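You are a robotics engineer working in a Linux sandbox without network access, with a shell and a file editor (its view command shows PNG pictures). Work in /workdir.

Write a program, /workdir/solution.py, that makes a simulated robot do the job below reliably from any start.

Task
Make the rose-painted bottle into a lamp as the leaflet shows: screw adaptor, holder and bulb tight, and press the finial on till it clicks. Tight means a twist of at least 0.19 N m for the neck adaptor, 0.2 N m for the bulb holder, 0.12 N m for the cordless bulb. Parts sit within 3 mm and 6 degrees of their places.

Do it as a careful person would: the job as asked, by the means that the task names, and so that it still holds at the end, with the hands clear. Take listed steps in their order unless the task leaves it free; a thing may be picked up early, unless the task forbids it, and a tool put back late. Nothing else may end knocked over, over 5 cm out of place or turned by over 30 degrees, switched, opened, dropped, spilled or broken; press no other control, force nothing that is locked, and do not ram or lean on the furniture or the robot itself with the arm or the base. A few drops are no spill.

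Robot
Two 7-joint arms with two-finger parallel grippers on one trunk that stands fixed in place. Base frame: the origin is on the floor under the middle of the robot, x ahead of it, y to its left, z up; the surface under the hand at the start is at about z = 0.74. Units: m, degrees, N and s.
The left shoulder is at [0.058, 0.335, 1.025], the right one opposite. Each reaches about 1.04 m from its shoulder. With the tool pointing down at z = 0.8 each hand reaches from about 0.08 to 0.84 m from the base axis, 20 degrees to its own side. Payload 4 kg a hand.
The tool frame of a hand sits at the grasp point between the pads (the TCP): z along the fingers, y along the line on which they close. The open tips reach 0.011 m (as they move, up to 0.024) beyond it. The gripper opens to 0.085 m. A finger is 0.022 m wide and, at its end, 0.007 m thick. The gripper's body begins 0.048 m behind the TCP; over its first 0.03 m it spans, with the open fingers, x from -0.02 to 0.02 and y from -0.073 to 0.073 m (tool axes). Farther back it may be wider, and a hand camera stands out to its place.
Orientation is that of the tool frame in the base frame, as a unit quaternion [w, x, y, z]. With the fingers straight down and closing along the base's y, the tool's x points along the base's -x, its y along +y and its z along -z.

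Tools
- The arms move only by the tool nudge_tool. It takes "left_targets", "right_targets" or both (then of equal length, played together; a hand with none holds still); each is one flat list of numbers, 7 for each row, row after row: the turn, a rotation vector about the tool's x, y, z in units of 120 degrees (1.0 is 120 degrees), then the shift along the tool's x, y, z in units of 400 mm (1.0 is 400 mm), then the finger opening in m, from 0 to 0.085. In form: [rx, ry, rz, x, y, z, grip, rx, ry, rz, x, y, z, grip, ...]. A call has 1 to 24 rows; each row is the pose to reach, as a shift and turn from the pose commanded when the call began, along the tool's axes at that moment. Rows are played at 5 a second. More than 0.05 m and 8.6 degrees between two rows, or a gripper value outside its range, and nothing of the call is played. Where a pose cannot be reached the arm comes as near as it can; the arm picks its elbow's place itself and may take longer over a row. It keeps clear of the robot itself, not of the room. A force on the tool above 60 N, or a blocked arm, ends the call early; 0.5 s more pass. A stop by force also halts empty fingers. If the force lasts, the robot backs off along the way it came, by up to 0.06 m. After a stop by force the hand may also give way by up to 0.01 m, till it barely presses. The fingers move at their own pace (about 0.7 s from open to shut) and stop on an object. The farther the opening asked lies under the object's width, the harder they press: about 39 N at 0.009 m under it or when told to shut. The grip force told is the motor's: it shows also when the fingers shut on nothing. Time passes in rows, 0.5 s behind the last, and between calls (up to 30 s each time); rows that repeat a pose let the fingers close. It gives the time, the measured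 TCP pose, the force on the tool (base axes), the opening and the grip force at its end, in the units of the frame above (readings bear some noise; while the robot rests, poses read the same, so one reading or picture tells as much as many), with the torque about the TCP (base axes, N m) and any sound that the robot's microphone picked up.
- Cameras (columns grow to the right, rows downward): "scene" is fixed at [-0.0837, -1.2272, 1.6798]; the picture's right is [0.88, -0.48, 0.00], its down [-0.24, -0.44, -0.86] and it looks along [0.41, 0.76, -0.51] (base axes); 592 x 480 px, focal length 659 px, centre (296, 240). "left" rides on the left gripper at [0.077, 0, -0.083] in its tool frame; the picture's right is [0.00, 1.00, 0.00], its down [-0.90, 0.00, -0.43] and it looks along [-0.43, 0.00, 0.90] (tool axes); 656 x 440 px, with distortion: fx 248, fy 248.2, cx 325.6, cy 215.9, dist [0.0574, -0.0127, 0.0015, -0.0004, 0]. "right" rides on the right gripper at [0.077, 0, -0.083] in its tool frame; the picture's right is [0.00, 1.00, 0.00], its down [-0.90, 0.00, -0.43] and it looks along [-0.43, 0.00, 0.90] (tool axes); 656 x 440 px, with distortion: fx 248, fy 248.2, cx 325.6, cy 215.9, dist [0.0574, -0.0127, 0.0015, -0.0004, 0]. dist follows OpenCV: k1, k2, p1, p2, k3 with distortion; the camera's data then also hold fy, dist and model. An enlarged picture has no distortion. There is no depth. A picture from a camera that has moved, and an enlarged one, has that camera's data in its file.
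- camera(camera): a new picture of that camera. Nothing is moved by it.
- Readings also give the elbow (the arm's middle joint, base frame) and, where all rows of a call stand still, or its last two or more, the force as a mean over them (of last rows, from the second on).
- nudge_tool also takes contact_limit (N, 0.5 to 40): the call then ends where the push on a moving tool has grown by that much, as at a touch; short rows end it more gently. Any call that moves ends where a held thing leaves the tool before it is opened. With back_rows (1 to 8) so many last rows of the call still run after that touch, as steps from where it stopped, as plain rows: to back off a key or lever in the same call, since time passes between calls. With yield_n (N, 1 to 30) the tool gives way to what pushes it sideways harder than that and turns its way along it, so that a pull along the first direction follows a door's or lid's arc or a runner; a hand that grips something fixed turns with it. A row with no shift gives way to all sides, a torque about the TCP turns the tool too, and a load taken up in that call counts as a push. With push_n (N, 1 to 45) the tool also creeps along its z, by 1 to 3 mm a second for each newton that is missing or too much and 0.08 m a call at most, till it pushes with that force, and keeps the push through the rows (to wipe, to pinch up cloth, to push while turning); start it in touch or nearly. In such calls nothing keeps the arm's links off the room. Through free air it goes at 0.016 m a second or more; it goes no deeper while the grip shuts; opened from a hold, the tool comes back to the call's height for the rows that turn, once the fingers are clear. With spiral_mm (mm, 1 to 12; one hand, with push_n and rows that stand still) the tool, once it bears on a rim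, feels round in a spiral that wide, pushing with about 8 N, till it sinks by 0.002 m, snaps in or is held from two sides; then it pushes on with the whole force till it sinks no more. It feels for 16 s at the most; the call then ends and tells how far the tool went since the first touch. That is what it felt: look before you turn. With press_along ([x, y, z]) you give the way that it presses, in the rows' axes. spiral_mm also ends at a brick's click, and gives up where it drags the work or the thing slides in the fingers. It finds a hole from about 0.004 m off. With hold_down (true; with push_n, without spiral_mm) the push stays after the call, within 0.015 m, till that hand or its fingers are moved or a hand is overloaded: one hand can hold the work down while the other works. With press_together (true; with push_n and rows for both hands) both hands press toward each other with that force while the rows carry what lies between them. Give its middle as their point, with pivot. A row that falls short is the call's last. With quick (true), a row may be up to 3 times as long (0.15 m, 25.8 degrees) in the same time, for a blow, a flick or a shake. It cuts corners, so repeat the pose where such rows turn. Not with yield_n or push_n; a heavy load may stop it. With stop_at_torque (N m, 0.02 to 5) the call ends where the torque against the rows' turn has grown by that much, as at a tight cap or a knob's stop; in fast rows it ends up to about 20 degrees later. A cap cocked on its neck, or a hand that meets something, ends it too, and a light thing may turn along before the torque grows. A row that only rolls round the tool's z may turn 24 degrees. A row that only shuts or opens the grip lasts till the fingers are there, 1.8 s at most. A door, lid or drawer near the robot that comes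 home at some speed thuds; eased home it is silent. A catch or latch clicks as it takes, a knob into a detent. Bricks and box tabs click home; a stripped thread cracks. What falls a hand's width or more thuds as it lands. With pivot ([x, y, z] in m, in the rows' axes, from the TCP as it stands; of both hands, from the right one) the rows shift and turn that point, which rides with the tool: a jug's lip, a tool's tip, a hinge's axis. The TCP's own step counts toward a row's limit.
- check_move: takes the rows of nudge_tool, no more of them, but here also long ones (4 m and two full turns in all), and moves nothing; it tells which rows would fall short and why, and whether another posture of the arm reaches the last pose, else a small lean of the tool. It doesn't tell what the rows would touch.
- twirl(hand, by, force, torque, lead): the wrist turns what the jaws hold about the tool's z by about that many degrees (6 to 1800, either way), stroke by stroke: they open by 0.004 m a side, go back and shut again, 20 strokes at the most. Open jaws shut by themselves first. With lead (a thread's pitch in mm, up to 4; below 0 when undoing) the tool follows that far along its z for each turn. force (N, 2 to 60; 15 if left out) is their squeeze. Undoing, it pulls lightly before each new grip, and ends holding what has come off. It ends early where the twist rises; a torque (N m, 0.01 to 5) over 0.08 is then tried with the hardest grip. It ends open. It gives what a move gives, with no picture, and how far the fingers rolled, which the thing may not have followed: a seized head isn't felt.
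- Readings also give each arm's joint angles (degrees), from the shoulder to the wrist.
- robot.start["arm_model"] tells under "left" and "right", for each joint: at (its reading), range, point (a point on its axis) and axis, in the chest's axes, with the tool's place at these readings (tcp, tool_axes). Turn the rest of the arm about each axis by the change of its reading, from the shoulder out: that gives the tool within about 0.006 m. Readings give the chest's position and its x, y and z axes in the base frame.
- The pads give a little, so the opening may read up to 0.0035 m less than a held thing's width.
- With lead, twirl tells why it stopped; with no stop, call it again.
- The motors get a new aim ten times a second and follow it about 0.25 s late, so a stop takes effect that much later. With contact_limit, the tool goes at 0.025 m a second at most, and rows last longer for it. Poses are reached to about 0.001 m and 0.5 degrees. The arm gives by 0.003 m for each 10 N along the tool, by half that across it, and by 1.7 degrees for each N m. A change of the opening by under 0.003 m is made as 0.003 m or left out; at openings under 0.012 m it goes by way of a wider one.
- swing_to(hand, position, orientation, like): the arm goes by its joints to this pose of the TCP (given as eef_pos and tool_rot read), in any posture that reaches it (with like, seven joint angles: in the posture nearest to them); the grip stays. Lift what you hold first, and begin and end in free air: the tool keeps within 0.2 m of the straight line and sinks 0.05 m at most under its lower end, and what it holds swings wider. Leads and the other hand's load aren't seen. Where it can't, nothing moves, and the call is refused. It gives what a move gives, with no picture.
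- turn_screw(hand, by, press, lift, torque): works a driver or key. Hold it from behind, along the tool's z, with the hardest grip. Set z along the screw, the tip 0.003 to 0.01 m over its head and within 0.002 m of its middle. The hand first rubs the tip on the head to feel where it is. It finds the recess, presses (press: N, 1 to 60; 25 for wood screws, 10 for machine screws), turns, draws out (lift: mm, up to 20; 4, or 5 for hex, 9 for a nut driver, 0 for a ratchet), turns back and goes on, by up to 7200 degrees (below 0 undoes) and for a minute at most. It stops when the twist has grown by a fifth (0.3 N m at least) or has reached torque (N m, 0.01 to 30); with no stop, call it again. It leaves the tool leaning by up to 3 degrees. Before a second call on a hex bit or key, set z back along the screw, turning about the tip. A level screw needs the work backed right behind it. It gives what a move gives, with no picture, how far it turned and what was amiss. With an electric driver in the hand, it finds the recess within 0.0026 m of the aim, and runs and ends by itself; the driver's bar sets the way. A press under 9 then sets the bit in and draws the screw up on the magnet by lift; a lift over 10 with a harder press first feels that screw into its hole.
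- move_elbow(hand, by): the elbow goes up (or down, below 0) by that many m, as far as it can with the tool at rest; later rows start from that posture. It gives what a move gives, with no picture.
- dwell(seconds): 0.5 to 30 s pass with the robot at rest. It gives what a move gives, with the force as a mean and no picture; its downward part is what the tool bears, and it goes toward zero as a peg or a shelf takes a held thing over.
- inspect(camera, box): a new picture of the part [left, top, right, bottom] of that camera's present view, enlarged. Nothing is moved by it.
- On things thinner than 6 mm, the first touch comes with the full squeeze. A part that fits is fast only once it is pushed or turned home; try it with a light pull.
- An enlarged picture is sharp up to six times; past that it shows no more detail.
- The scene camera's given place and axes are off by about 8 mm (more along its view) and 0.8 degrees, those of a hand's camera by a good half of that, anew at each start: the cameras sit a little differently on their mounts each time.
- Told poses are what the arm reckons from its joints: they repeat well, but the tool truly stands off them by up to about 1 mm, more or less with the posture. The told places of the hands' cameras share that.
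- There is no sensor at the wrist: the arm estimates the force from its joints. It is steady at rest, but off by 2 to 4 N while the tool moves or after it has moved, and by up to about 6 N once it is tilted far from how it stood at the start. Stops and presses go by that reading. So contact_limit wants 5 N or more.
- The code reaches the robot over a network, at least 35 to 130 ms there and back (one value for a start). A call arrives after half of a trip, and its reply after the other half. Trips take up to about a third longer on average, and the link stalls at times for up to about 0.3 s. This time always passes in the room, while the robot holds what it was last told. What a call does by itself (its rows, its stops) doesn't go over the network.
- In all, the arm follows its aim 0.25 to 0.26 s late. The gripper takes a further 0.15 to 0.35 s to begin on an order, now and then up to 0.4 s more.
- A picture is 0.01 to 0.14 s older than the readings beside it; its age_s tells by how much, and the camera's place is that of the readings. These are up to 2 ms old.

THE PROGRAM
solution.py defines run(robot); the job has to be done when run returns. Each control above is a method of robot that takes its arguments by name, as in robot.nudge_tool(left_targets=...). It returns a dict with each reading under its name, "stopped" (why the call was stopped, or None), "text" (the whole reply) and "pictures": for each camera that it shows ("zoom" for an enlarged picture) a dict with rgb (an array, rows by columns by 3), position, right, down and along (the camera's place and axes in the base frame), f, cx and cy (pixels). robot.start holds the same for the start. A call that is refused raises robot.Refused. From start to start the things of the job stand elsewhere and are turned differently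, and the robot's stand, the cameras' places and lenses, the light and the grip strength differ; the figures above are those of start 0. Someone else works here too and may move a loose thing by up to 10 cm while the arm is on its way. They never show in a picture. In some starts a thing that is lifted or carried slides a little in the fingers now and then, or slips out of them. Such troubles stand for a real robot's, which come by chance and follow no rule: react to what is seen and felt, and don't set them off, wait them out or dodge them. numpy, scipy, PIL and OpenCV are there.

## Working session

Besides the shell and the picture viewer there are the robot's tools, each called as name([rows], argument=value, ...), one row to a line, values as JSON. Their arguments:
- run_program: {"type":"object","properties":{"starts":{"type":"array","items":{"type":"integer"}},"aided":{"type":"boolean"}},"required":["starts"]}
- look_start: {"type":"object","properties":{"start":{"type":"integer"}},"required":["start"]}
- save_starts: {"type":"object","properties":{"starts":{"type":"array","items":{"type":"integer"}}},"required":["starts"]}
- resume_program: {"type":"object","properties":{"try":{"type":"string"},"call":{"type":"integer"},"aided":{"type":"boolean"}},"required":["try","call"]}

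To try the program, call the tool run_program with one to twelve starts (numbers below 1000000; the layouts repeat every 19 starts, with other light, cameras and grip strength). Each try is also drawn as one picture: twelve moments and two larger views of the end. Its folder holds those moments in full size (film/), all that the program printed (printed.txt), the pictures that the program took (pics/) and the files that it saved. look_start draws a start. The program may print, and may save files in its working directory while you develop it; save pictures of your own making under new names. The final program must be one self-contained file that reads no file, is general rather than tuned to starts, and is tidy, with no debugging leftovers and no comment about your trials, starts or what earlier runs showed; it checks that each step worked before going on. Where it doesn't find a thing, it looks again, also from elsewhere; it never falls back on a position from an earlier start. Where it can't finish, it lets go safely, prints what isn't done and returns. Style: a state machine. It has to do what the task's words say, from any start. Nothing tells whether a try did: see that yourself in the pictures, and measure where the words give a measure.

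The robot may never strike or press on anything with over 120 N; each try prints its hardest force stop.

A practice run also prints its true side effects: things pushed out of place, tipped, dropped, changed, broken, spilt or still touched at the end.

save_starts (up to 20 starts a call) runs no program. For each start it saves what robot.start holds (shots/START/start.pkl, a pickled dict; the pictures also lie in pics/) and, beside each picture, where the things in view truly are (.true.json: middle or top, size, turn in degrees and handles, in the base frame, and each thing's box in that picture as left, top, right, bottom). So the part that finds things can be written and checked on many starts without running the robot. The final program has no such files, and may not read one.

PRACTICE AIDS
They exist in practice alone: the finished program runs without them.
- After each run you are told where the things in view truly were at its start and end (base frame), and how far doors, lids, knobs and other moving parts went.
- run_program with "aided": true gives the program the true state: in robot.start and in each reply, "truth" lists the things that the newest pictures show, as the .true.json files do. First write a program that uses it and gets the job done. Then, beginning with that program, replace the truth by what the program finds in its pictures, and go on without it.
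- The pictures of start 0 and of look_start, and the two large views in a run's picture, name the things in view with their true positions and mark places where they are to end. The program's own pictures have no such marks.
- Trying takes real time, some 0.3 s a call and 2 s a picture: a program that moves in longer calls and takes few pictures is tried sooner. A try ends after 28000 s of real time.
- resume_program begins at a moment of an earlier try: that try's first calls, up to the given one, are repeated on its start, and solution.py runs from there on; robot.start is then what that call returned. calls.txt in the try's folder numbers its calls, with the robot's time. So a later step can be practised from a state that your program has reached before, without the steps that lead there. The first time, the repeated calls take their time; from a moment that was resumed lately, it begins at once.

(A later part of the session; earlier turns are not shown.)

```bash
cd /workdir; cat src/d_vision.py src/e_find.py src/g_world.py
```

```text
# ---------------------------------------------------------------- pictures and model fits

NEAR_PLAY, FAR_PLAY, SWELL = 0.15 * MM, 0.7 * MM, 0.1 * MM


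class View:
    """One picture without distortion, with the camera's pose, the solids that block its sight,
    and the hue that wood has in this camera."""

    def __init__(self, picture, camera, own=(), wood=(0, 0)):
        self.rgb = np.asarray(picture['rgb'])
        self.f, self.centre = picture['f'], np.array([picture['cx'], picture['cy']]) - 0.5
        self.size = np.array(self.rgb.shape[1::-1])
        self.camera, self.own, self.wood = camera, list(own), wood
        smooth = cv2.GaussianBlur(self.rgb.astype(np.float32), (0, 0), 0.8)
        level = smooth.mean(-1) + 30
        self.features = np.dstack([0.6 * np.log(level), (smooth[..., 0] - smooth[..., 1]) / level,
                                   (smooth[..., 1] - smooth[..., 2]) / level])
        self.slopes = {}

    def hues(self):
        """Per pixel, the logarithms of red over green, of blue over green and of green."""
        red, green, blue = np.moveaxis(np.log(cv2.GaussianBlur(self.rgb.astype(np.float32), (0, 0), 1.0) + 4), -1, 0)
        return np.dstack([red - green, blue - green, green])

    def tones(self):
        """For each colour of the kit, and for the bare table, how well each pixel matches (0 to 1)."""
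        u, v, level = np.moveaxis(self.hues - np.float32([*self.wood, 0]), -1, 0)
        wood = np.hypot(u, v) < 0.07
        light = level - (np.median(level[wood]) if wood.mean() > 0.05 else np.log(115))
        green = ramp(-u, 0.36, 0.5)
        pale, rosy = ramp(0.81 * v - 0.59 * u, 0.09, 0.2) * (1 - green), 0.81 * u + 0.59 * v
        grey, yellow = pale * ramp(-rosy, -0.11, -0.05), ramp(-v, 0.1, 0.28)
        tones = dict(stone=grey, black=grey * ramp(-light, -0.25, -0.02), white=grey * ramp(light, -0.3, 0.05),
                     pink=np.maximum(pale * ramp(rosy, 0.03, 0.09), 0.3 * grey), table=(1 - pale) * (1 - yellow),
                     brass=np.maximum(yellow, 0.6 * ramp(level, np.log(215), np.log(245))))
        return {name: tone.astype(np.float32) for name, tone in tones.items()}

    def open(self):
        """1 where the camera's sight is not blocked by the hand."""
        return 1 - self.cover([apply(T, solid.skin) for solid, T in self.own])

    def cover(self, clouds):
        """1 where the convex hull of one of the point clouds lies in the picture."""
        mask = np.zeros(self.rgb.shape[:2], np.float32)
        for points in clouds:
            points = points[apply(inv(self.camera), points)[:, 2] > 0.012]
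            if len(points) > 2:
                cv2.fillConvexPoly(mask, cv2.convexHull(self.project(points).clip(-9000, 9000).astype(np.int32)), 1)
        return mask

    def sees(self, points):
        """Pixels of the points, and 1 for those in the picture and clear of the hand."""
        pixels = self.project(points)
        return pixels, self.within(pixels) * sample(self.open, pixels)

    def project(self, points):
        local = apply(inv(self.camera), points)
        return self.centre + self.f * local[..., :2] / np.maximum(local[..., 2:], 1e-3)

    def ray(self, pixels):
        pixels = np.asarray(pixels, float)
        return unit(np.concatenate([(pixels - self.centre) / self.f, np.ones_like(pixels[..., :1])], -1) @ self.camera[:3, :3].T)

    def at_height(self, pixels, z):
        ray, eye = self.ray(pixels), self.camera[:3, 3]
        return eye + ray * (z - eye[2]) / np.minimum(ray[..., 2:], -1e-3)

    def within(self, pixels, border=3):
        return ((pixels > border) & (pixels < self.size - 1 - border)).all(-1)


def sample(image, pixels):
    pixels = np.asarray(pixels, np.float32)
    count = pixels.size // 2
    rows = np.resize(pixels, (count // 256 + 1, 256, 2))
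    found = cv2.remap(image, rows, None, cv2.INTER_LINEAR, borderMode=cv2.BORDER_REPLICATE)
    return found.reshape((-1,) + image.shape[2:])[:count].reshape(pixels.shape[:-1] + image.shape[2:])


def contour(body, view, others, count):
    """Points along the visible edges of a body, their outward normals in the picture, and which bound the outline."""
    eye, parts = view.camera[:3, 3], []
    for solid, T in body:
        a, b, out, rim = solid.edges(apply(inv(T), eye))
        parts.append((apply(T, a), apply(T, b), out @ T[:3, :3].T, rim))
    a, b, out, rim = (np.concatenate(column) for column in zip(*parts))
    span = view.project(b) - view.project(a)
    length = norm(span) * (view.within(view.project(a), -200) | view.within(view.project(b), -200))
    ends = np.cumsum(length)
    for tried in (count, 3 * count):
        stations = np.arange(0.5, min(tried, ends[-1] / 2)) * max(ends[-1] / tried, 2)
        k = np.minimum(np.searchsorted(ends, stations), len(ends) - 1)
        points = b[k] + (a - b)[k] * ((ends[k] - stations) / np.maximum(length[k], 1e-9))[:, None]
        pixels = view.project(points)
        keep = view.within(pixels)
        keep[keep] = ~hidden(body + view.own + list(others), points[keep], eye)
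        if keep.sum() > count / 3:
            break
    normals = unit(span[k][:, ::-1] * (1, -1))
    normals *= np.copysign(1, ((view.project(points + 1e-4 * out[k]) - pixels) * normals).sum(-1))[:, None]
    return points[keep], normals[keep], rim[k][keep]


def find_edges(view, pixels, normals, reach, tone=None):
    """For each point the offset (pixels) along its normal to the likeliest edge, and that edge's strength (0 to 1).
    With a tone map, an edge counts more where the part's own colour ends at it."""
    step = np.maximum(reach / 5, 0.7)[:, None]
    offsets = np.arange(-13, 14) * step
    side = (normals[:, ::-1] * (1, -1))[:, None, None] * np.array([-1.5, 0, 1.5])[:, None]
    spots = (pixels[:, None] + offsets[..., None] * normals[:, None])[:, :, None] + side
    line = sample(view.features, spots).mean(2)
    slope = norm(line[:, 2:] - line[:, :-2]) / np.minimum(2 * step, 3)
    left, middle, right = slope[:, :-2], slope[:, 1:-1], slope[:, 2:]
    strength = middle ** 2 / (middle ** 2 + 0.022 ** 2) * ((middle >= left) & (middle >= right))
    liking = strength * (1 + 0.15 * np.log(middle / 0.022 + 1))
    if tone is not None:
        own = sample(tone[0], spots[:, :, 1])
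        liking = liking * np.where(tone[1][:, None], 0.3 + np.clip(own[:, :-4] - own[:, 4:], -0.2, 0.7), 1)
    offsets = offsets[:, 2:-2] + step * np.clip(0.5 * (left - right) / np.minimum(left + right - 2 * middle, -1e-9), -1, 1)
    best = (liking * np.exp(-0.5 * (offsets / reach[:, None]) ** 2)).argmax(1)
    rows = np.arange(len(best))
    return offsets[rows, best], strength[rows, best]


def edge_support(view, pixels, normals, blur):
    """How strongly the picture has an edge across each normal near each pixel (0 to 1), to within blur pixels."""
    level = max(0, int(np.log2(max(blur, 1))))
    if level not in view.slopes:
        small = cv2.resize(view.features, None, fx=0.5 ** level, fy=0.5 ** level, interpolation=cv2.INTER_AREA)
        gx, gy = (cv2.Sobel(small, cv2.CV_32F, *d) / 8 for d in ((1, 0), (0, 1)))
        tensor = np.dstack([(gx * gx).sum(-1), (gx * gy).sum(-1), (gy * gy).sum(-1)])
        view.slopes[level] = tensor / (tensor[..., :1] + tensor[..., 2:] + 0.03 ** 2)
    xx, xy, yy = np.moveaxis(sample(view.slopes[level], (pixels + 0.5) * 0.5 ** level - 0.5), -1, 0)
    u, v = normals[..., 0], normals[..., 1]
    return np.maximum((xx - yy) * (u * u - v * v) + 4 * xy * u * v, 0) * view.within(pixels)


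def scan(body, start, view, shifts, blur, others=(), count=70):
    """The support of a body's edges in a view for each shift of its pose; blur is the shifts' spacing (m)."""
    points, normals, _ = contour(moved(body, start), view, others, count)
    if len(points) < 8:
        return np.zeros(len(shifts))
    scale = view.f / apply(inv(view.camera), points)[:, 2].mean()
    return edge_support(view, view.project(points + shifts[:, None]), normals, blur * scale).mean(-1)


class Fit:
    """A fitted pose, the share of the expected outline that was found on edges, and the spread (m) left in the position."""

    def __init__(self, T, score=0.0, points=0, spread=1.0):
        self.pose, self.score, self.points, self.spread = T, score, points, spread


def fit(body, start, views, slack, tilt, reach=3 * MM, others=(), colour=None, about=(0, 0, 0), count=200, passes=7, tied=False):
    """Fits the pose of a body to the edges in the views. The pose may leave the start by about slack (m, along
    the base axes) and tilt (degrees, about them); reach is how far off the edges may be at first.
    Among several views each camera may be off by a little, more so if they are from unlike postures and not tied together;
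    and the whole outline may look a little swollen or shrunk."""
    T, n = start, len(views)
    alike = tied or max(apart(views[0].camera, view.camera)[1] for view in views) < 20
    play = np.full(3 * n, 1e-6 if n == 1 else NEAR_PLAY if alike else FAR_PLAY)
    prior = np.diag(1 / np.concatenate([np.broadcast_to(slack, 3), np.radians(np.broadcast_to(tilt, 3)), play, [SWELL]]) ** 2)
    offsets = np.zeros((n, 3))
    for turn in range(passes):
        centre, rows = apply(T, about), []
        for k, view in enumerate(views):
            points, normals, rim = contour(moved(body, shifted(T, offsets[k])), view, others, count)
            if len(points) < 6:
                continue
            local = apply(inv(view.camera), points)
            scale = view.f / local[:, 2]
            fine = np.maximum(1.2, 0.25 * MM * scale)
            width = fine * np.maximum(reach * scale / fine, 1) ** max(1 - turn / (passes - 2), 0)
            gap, strength = find_edges(view, view.project(points), normals, width, colour and (view.tones[colour], rim))
            lever = np.c_[normals, -(normals * local[:, :2]).sum(1) / local[:, 2]] @ view.camera[:3, :3].T * scale[:, None]
            rows.append(np.c_[lever, np.cross(points - centre, lever), np.kron(np.eye(n)[k], lever), rim * scale,
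                              gap, strength * np.where(rim, 1, 0.6), width, fine, rim])
        if not rows:
            return Fit(T)
        rows = np.concatenate(rows)
        J, (gap, strength, width, fine, rim) = rows[:, :-5], rows[:, -5:].T
        drift = np.r_[centre - apply(start, about), np.radians(rotvec(T[:3, :3] @ start[:3, :3].T)), offsets.ravel(), 0]
        step = np.zeros(len(prior))
        for narrow in (1.0, 0.6, 0.4):
            weight = strength / (1 + ((gap - J @ step) / (narrow * width)) ** 2) ** 2 / (2 * width * fine)
            H = J.T @ (J * weight[:, None]) + prior
            step = np.linalg.solve(H, J.T @ (weight * gap) - prior @ drift)
        T = shifted(turned(T, rot(step[3:6], np.degrees(norm(step[3:6]))), centre), step[:3])
        offsets = offsets + step[6:-1].reshape(n, 3)
    score = (rim * strength * np.exp(-0.5 * ((gap - J @ step) / fine) ** 2)).sum() / max(rim.sum(), 1)
    return Fit(T, float(score), int(rim.sum()), float(np.sqrt(np.linalg.eigvalsh(np.linalg.inv(H)[:3, :3]).max())))


# ---------------------------------------------------------------- finding things

def calibrate(picture, opening):
    """From a picture of the open fingers: the camera's true pose in the tool frame, the hue of grey, and the fit's score."""
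    view, edges = View(picture, MOUNT), hand_edges(opening)
    shifts = grid((0.016, 0.016, 0.021), (0.001, 0.001, 0.003)) @ MOUNT[:3, :3].T
    start = pose(shifts[scan(edges, np.eye(4), view, shifts, MM).argmax()])
    found = fit(edges, start, [view], 0.02, 1.0, reach=MM, count=400, passes=10)
    faces = grid((0.007, 0, 0.012), 0.002) + (0, 0, tip(opening) - 0.018)
    faces = np.concatenate([faces + side * opening / 2 * Y for side in (1, -1)])
    grey = np.median(sample(view.hues, view.project(apply(found.pose, faces))), 0)[:2]
    return inv(found.pose) @ MOUNT, grey, found.score


def wood_hue(views, grey):
    """The hue of the wooden table and board, which serves as white balance."""
    hues = np.concatenate([view.hues[::4, ::4, :2].reshape(-1, 2) for view in views])
    wood = grey + (0.16, -0.21)
    for reach in (0.2, 0.12, 0.06):
        near = hues[norm(hues - wood) < reach]
        wood = np.median(near, 0) if len(near) > 100 else wood
    return wood


CELL = 2 * MM


def table_map(views, colour, low, high, z, others=()):
    """How well the colour shows at height z in all views, on a grid (x, y) between two corners."""
    points = np.stack(np.meshgrid(np.arange(low[0], high[0], CELL), np.arange(low[1], high[1], CELL), z, indexing='ij'), -1)[:, :, 0]
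    total = weight = 0
    for view in views:
        pixels, seen = view.sees(points)
        seen = seen * (1 - sample(view.cover([apply(T, solid.skin) for solid, T in others]), pixels))
        total, weight = total + seen * sample(view.tones[colour], pixels), weight + seen
    return ((total / np.maximum(weight, 0.5)) ** 2).astype(np.float32)


@functools.cache
def footprint(kind, tilt, yaw):
    """A filter that answers with 1 to the shape of a part seen from above, and with 0 to an even colour."""
    R = rot(UP, yaw) @ rot(Y, tilt)
    reach = norm((kind.skin - kind.middle) @ R.T * (1, 1, 0)).max() + 6 * CELL
    half = int(reach / CELL)
    steps = np.arange(-half, half + 1) * CELL
    points = np.stack(np.meshgrid(steps, steps, np.arange(-7, 8) * min(kind.radius, 0.03) / 7, indexing='ij'), -1)
    inside = (clearance(kind.body, points @ R + kind.middle).min(-1) < MM).astype(np.uint8)
    band = cv2.dilate(inside, np.ones((11, 11), np.uint8)) - cv2.dilate(inside, np.ones((5, 5), np.uint8))
    return (inside / inside.sum() - band / band.sum()).astype(np.float32)


def resting(kind, R, place, ground):
    """The pose of a part turned by R, with its middle over a place and its lowest point on the ground."""
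    z = ground - ((kind.skin - kind.middle) @ R.T)[:, 2].min()
    return pose(np.array([place[0], place[1], z]) - R @ kind.middle, R)


def colour_match(kind, T, views, others=()):
    """How far the part's colour, and no bare table, shows within its outline, and less of it outside;
    and how much bare table lies round it."""
    inner, outer, table = [], [], []
    for view in views:
        points, normals, rim = contour(kind.at(T), view, others, 100)
        if len(points) > 5:
            pixels, scale = view.project(points), view.f / norm(points - view.camera[:3, 3])[:, None]
            step = normals * np.maximum(2.5, 1.3 * MM * scale)
            beside = (pixels + step)[sample(view.cover([apply(T, kind.skin)]), pixels + step) < 0.5]
            outer += list(sample(view.tones[kind.colour], beside))
            table += list(sample(view.tones['table'], beside))
            inner += list((sample(view.tones[kind.colour], pixels - step) - 0.5 * sample(view.tones['table'], pixels - step))[rim])
    return float(np.mean(inner or [0]) - 0.5 * np.mean(outer or [0])), float(np.mean(table or [0]))


def best_views(views, point, count, others=()):
    """The views that show a point largest, with its surroundings clear of the hand and of other things."""
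    points, worth = point + grid((0.012, 0.012, 0), 0.012) + 0.004 * UP, []
    for view in views:
        seen = view.sees(points)[1] * ~hidden(others, points, view.camera[:3, 3])
        worth.append(seen.mean() ** 3 * view.f / norm(point - view.camera[:3, 3]))
    return [views[k] for k in np.argsort(worth)[::-1][:count] if worth[k] > 0.2 * max(max(worth), 300)]


def drawn(kind, start, views, shifts, others=()):
    """The starting pose, after that one of the shifts which puts most of the part's edges on edges in the views."""
    return shifted(start, shifts[sum(scan(kind.body, start, view, shifts, 1.5 * MM, others) for view in views).argmax()])


def match(kind, starts, views, slack, tilt, reach, others=(), held=False):
    """The best fit of a part from several starting poses. Its score includes the match of colour, unless the fingers shade it."""
    def attempt(start, **effort):
        found = fit(kind.body, start, views, slack, tilt, colour=kind.colour, others=others, about=kind.middle, tied=held, **effort)
        found.score *= ramp(found.points, 5, 25) * (held or ramp(colour_match(kind, found.pose, views, others)[0], -0.2, 0.65))
        return found
    if len(starts) > 2:
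        rough = sorted((attempt(start, reach=reach, count=70, passes=5) for start in starts), key=lambda f: -f.score)
        starts, reach = [f.pose for f in rough[:2 + len(starts) // 15]], reach / 2
    return max((attempt(start, reach=reach, passes=8) for start in starts), key=lambda f: f.score)


def better(usual, other, margin):
    """The usual fit, unless the other one scores more by a margin."""
    return other if other.score > usual.score + margin else usual


def match_load(kind, hold, views):
    """The best fit of a pinched part. It may have slid between the pads; that it has swung, or rolled if it is round,
    shows only if there is a view from the side too."""
    found, across = match(kind, [hold], views, 0.7 * MM, (1, 2, 1), 0.6 * MM, held=True), np.cross(Y, hold[:3, 2])
    rolls, lean = (range(-24, 25, 12), 6) if kind in (BULB, FINIAL, WHITE_BEAD, BLACK_BEAD) else ([0], 2)
    searches = [([(0, 0)], 1.5 * MM)] + [(itertools.product(range(-30, 31, 10), rolls), 2 * MM)] * (len(views) > 1)
    for twists, reach in searches:
        starts = [turned(hold, rot(Y, swing) @ rot(across, roll), 0.015 * UP) for swing, roll in twists]
        starts = [drawn(kind, start, views, grid((0.006, 0, 0.009), 0.001)) for start in starts]
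        other = match(kind, starts, views, (2 * MM, MM, 2 * MM), (lean, 4 * len(views), lean), reach, held=True)
        found = better(found, other, max(0.03, 0.005 * angle(other.pose[:3, 2], hold[:3, 2])))
    return found


def search(kind, views, world, low, high, tilt, count=8):
    """The best fit of a part that rests between two corners with about this tilt."""
    spots, known = [], [(solid, T) for solid, T in world.body() if isinstance(solid, Box) and solid is not BOARD[0]]
    bare = cv2.GaussianBlur(table_map(views, 'table', low, high, TABLE + 0.005, known), (0, 0), (kind.radius + 0.01) / CELL)
    z = apply(resting(kind, rot(Y, tilt), low, BOARD_TOP - 0.003), kind.middle)[2]
    shown = table_map(views, kind.colour, low, high, z, known)
    yaws = range(0, 360, 15) if tilt % 180 else range(0, 90, 10) if kind.sides else [0]
    answers = np.array([cv2.filter2D(shown, -1, footprint(kind, tilt, yaw), borderType=cv2.BORDER_CONSTANT) for yaw in yaws])
    for i, j in peaks((answers.max(0) * ramp(bare, -0.1, 0.5)).astype(np.float32), 11, 0.08):
        place = np.array([low[0] + i * CELL, low[1] + j * CELL, z])
        if clearance(known, place[None])[0] > 5 * MM:
            spots.append((place, yaws[answers[:, i, j].argmax()]))
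    best = Fit(None)
    for place, yaw in spots[:count]:
        others = world.body(near=place)
        near = best_views(views, place, 3, others)
        if near and best.score < 0.75:
            starts = [resting(kind, R, place, world.ground(place)) for R in leanings(kind, tilt, yaw)]
            starts = [drawn(kind, start, near, grid((0.014, 0.014, 0), 0.002), others) for start in starts]
            found = match(kind, starts, near, 0.01, 25, 4 * MM, others)
            gap = world.room(apply(found.pose, kind.skin)).min()
            found.score *= ramp(-abs(gap), -0.014, -0.006) * ramp(colour_match(kind, found.pose, near, others)[1], -0.6, 0.5)
            found.score *= clearance(known, apply(found.pose, kind.middle)[None])[0] > 4 * MM
            best = better(best, found, 0)
    return best


def search_rack(views, world):
    """The best fit of a panel that has fallen back into a slot of the rack, or that leans or lies there."""
    middle = apply(world.board, RACK_MIDDLE)
    known, near = world.body(near=middle), best_views(views, middle, 3)
    slots = [T for T in world.board @ RACK if clearance(known[len(BOARD):], apply(T, PANEL.middle)) > 4 * MM]
    best = max((match(PANEL, [T], near, 2 * MM, 3, 3 * MM, known) for T in slots if near), key=lambda f: f.score, default=Fit(None))
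    if near and best.score < 0.7:
        face, shifts, starts = grid((0, 0.037, 0.049), 0.012), grid((0.12, 0.024, 0.036), 0.006), []
        inside = PANEL.solids[0].distance(face + PANEL.middle) < 0
        weights = inside / inside.sum() - ~inside / (~inside).sum()
        pinks = [view.tones['pink'] * (1 - view.cover([apply(T, solid.skin) for solid, T in known[len(BOARD):]])) for view in near]
        toppled = [rot(UP, yaw) @ rot(Y, tilt) for tilt in range(-75, 91, 15) for yaw in (-20, 0, 20)]
        for R in world.board[:3, :3] @ np.array(toppled + [rot(X, roll) for roll in range(-35, 36, 10)]):
            shown = sum(sample(pink, view.project(middle + face @ R.T + shifts[:, None])) @ weights for view, pink in zip(near, pinks))
            start = pose(middle + shifts[shown.argmax()] - R @ PANEL.middle, R)
            starts.append(drawn(PANEL, start, near, grid(0.008, 0.002), known))
        best = better(best, match(PANEL, starts, near, 0.01, 25, 4 * MM, known), 0.03)
    return best


def leanings(kind, tilt, yaw):
    """Turns worth trying for a part whose footprint suggests this tilt and yaw."""
    R = rot(UP, yaw) @ rot(Y, tilt)
    if kind.height < 0.015 and tilt % 180 == 0:
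        return [R] + [rot(heading(a), 32) @ R for a in range(0, 360, 60)]
    if tilt % 180 == 0 or kind.sides:
        return [rot(UP, a) @ R for a in ((-7, 0, 7) if kind.sides else (0,))]
    turns_round = range(0, 360, 45) if kind.height < 0.03 else (0, 180)
    return [rot(UP, yaw + a) @ rot(Y, tilt + b) for a in turns_round for b in ((-32, 0) if kind.height < 0.03 else (0, 20))]


def peaks(image, spacing, least):
    """Indices of the local maxima of a map, highest first."""
    found = np.argwhere((image == cv2.dilate(image, np.ones((spacing, spacing), np.uint8))) & (image > least))
    return found[np.argsort(-image[tuple(found.T)])]


def find_board(views, low, high):
    """The board's pose, from the rack with its four panels."""
    body, middle = [(PANEL.solids[0], T) for T in RACK], RACK_MIDDLE
    pink = cv2.GaussianBlur(table_map(views, 'pink', low, high, BOARD_TOP + 0.06), (0, 0), 0.02 / CELL)
    shifts, found = grid((0.06, 0.04, 0), 0.003), []
    for cell in peaks(pink, 21, 0.03)[:8]:
        start = pose((*(np.add(low[:2], cell * CELL) - middle[:2]), BOARD_TOP))
        near = best_views(views, apply(start, middle), 4)
        if near:
            start = shifted(start, shifts[sum(scan(body, start, view, shifts, 3 * MM, count=150) for view in near).argmax()])
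            found.append(fit(body, start, near, (0.02, 0.02, 0.002), (0.01, 0.01, 3), 4 * MM, placed(BOARD[1:2], start), 'pink', middle))
    best = max(found, key=lambda f: f.score, default=Fit(pose((0.5, 0, BOARD_TOP))))
    whole = fit(body + placed(BOARD, np.eye(4)), best.pose, views, (3 * MM, 3 * MM, 1e-6), (0.01, 0.01, 1), about=middle)
    return Fit(shifted(whole.pose, (BOARD_TOP - whole.pose[2, 3]) * UP), best.score)
# ---------------------------------------------------------------- what is known of the table

class Part:
    """One part of the kit: its pose (None while unknown or in a hand), whether it has its place in the lamp,
    and where to look for it first."""

    def __init__(self, kind):
        self.kind, self.pose, self.mounted, self.hint = kind, None, False, None

    @property
    def middle(self):
        return apply(self.pose, self.kind.middle)


class World:
    """The board, the parts, and the heights of all other things on the table, which are called clutter."""
    CORNER, CELLS, STEP, TALLEST = np.array([0.0, -0.9, TABLE]), (120, 180, 45), 0.01, 0.27
    TRUNK = placed([Box((-400, -120, 0), (70, 120, 2000))], np.eye(4))

    def __init__(self, kinds):
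        self.parts, self.board, self.field, self.sounds = [Part(kind) for kind in kinds], None, -1, ''
        self.map_clutter([])

    def body(self, without=(), near=None):
        """The solids of board and parts, or of those parts that are near a point."""
        found = [] if self.board is None else placed(BOARD, self.board)
        for part in self.parts:
            if part.pose is not None and part not in without and (near is None or norm(part.middle - near) < 0.17):
                found += part.kind.at(part.pose)
        return found

    def ground(self, points):
        on_board = (np.abs(apply(inv(self.board), points)[..., :2]) < BOARD[0].high[:2]).all(-1)
        return np.where(on_board, BOARD_TOP, TABLE)

    def room(self, points, without=()):
        """Distance of points from the table and all known things."""
        return np.minimum(clearance(self.body(without) + self.TRUNK, points), points[..., 2] - TABLE)

    def clutter(self, points):
        """Distance of points from the clutter, below 0 inside it."""
        cells = np.moveaxis((points - self.CORNER) / self.STEP, -1, 0)
        return ndimage.map_coordinates(self.field, cells, order=1, mode='nearest')

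    def map_clutter(self, views):
        """What has not been seen through, down to the bare table or a known part, is clutter, and so is all behind it."""
        points = self.CORNER + np.moveaxis(np.indices(self.CELLS), 0, -1) * self.STEP
        front = 0.2 if self.board is None else self.board[0, 3] + BOARD[0].low[0]
        solid = (self.field < 0) & (points[..., 0] > front) & (points[..., 2] < TABLE + self.TALLEST)
        for view in views:
            known = view.cover([apply(part.pose, part.kind.skin) for part in self.parts if part.pose is not None])
            bare = cv2.morphologyEx((view.tones['table'] > 0.5).astype(np.float32), cv2.MORPH_OPEN, np.ones((7, 7)))
            bare = cv2.morphologyEx(np.maximum(bare, cv2.dilate(known, np.ones((9, 9)))), cv2.MORPH_CLOSE, np.ones((37, 37)))
            pixels, seen = view.sees(points[solid])
            solid[solid] = seen * sample(bare, pixels) < 0.5
        solid = np.logical_and.accumulate(solid, 2)
        solid = np.logical_or.accumulate(ndimage.binary_opening(solid, np.ones((3, 3, 1))), 0)
        self.field = (ndimage.distance_transform_edt(~solid) - ndimage.distance_transform_edt(solid)) * self.STEP

    def free_spots(self, near, count=3):
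        """Places on the board with the most room round them, not far from a point."""
        spots = apply(self.board, grid((0.1, 0.28, 0), 0.02))
        room = np.minimum(clearance(self.body()[1:], spots + 0.015 * UP, 0.2), self.clutter(spots))
        return spots[np.argsort(0.08 * norm(flat(spots - near)) - np.minimum(room, 0.09) - 0.1 * room)[:count]]

    def settle(self):
        """Sets the lamp back on the board, so that errors of height do not add up."""
        foot = self.parts[-1]
        if foot.mounted:
            self.relocate(foot, pose(flat(foot.middle) + BOARD_TOP * UP))

    def relocate(self, part, T):
        """Takes over a measured pose. The lamp moves as a whole and stays upright."""
        if not part.mounted:
            part.pose = T if part.kind.sides else levelled(T)
            return
        spin = bearing((T @ inv(part.pose))[:3, 0]) if part.kind.sides else 0
        change = shifted(turned(np.eye(4), rot(UP, spin), part.middle), apply(T, part.kind.middle) - part.middle)
        for other in self.parts:
            if other.mounted:
                other.pose = change @ other.pose
```

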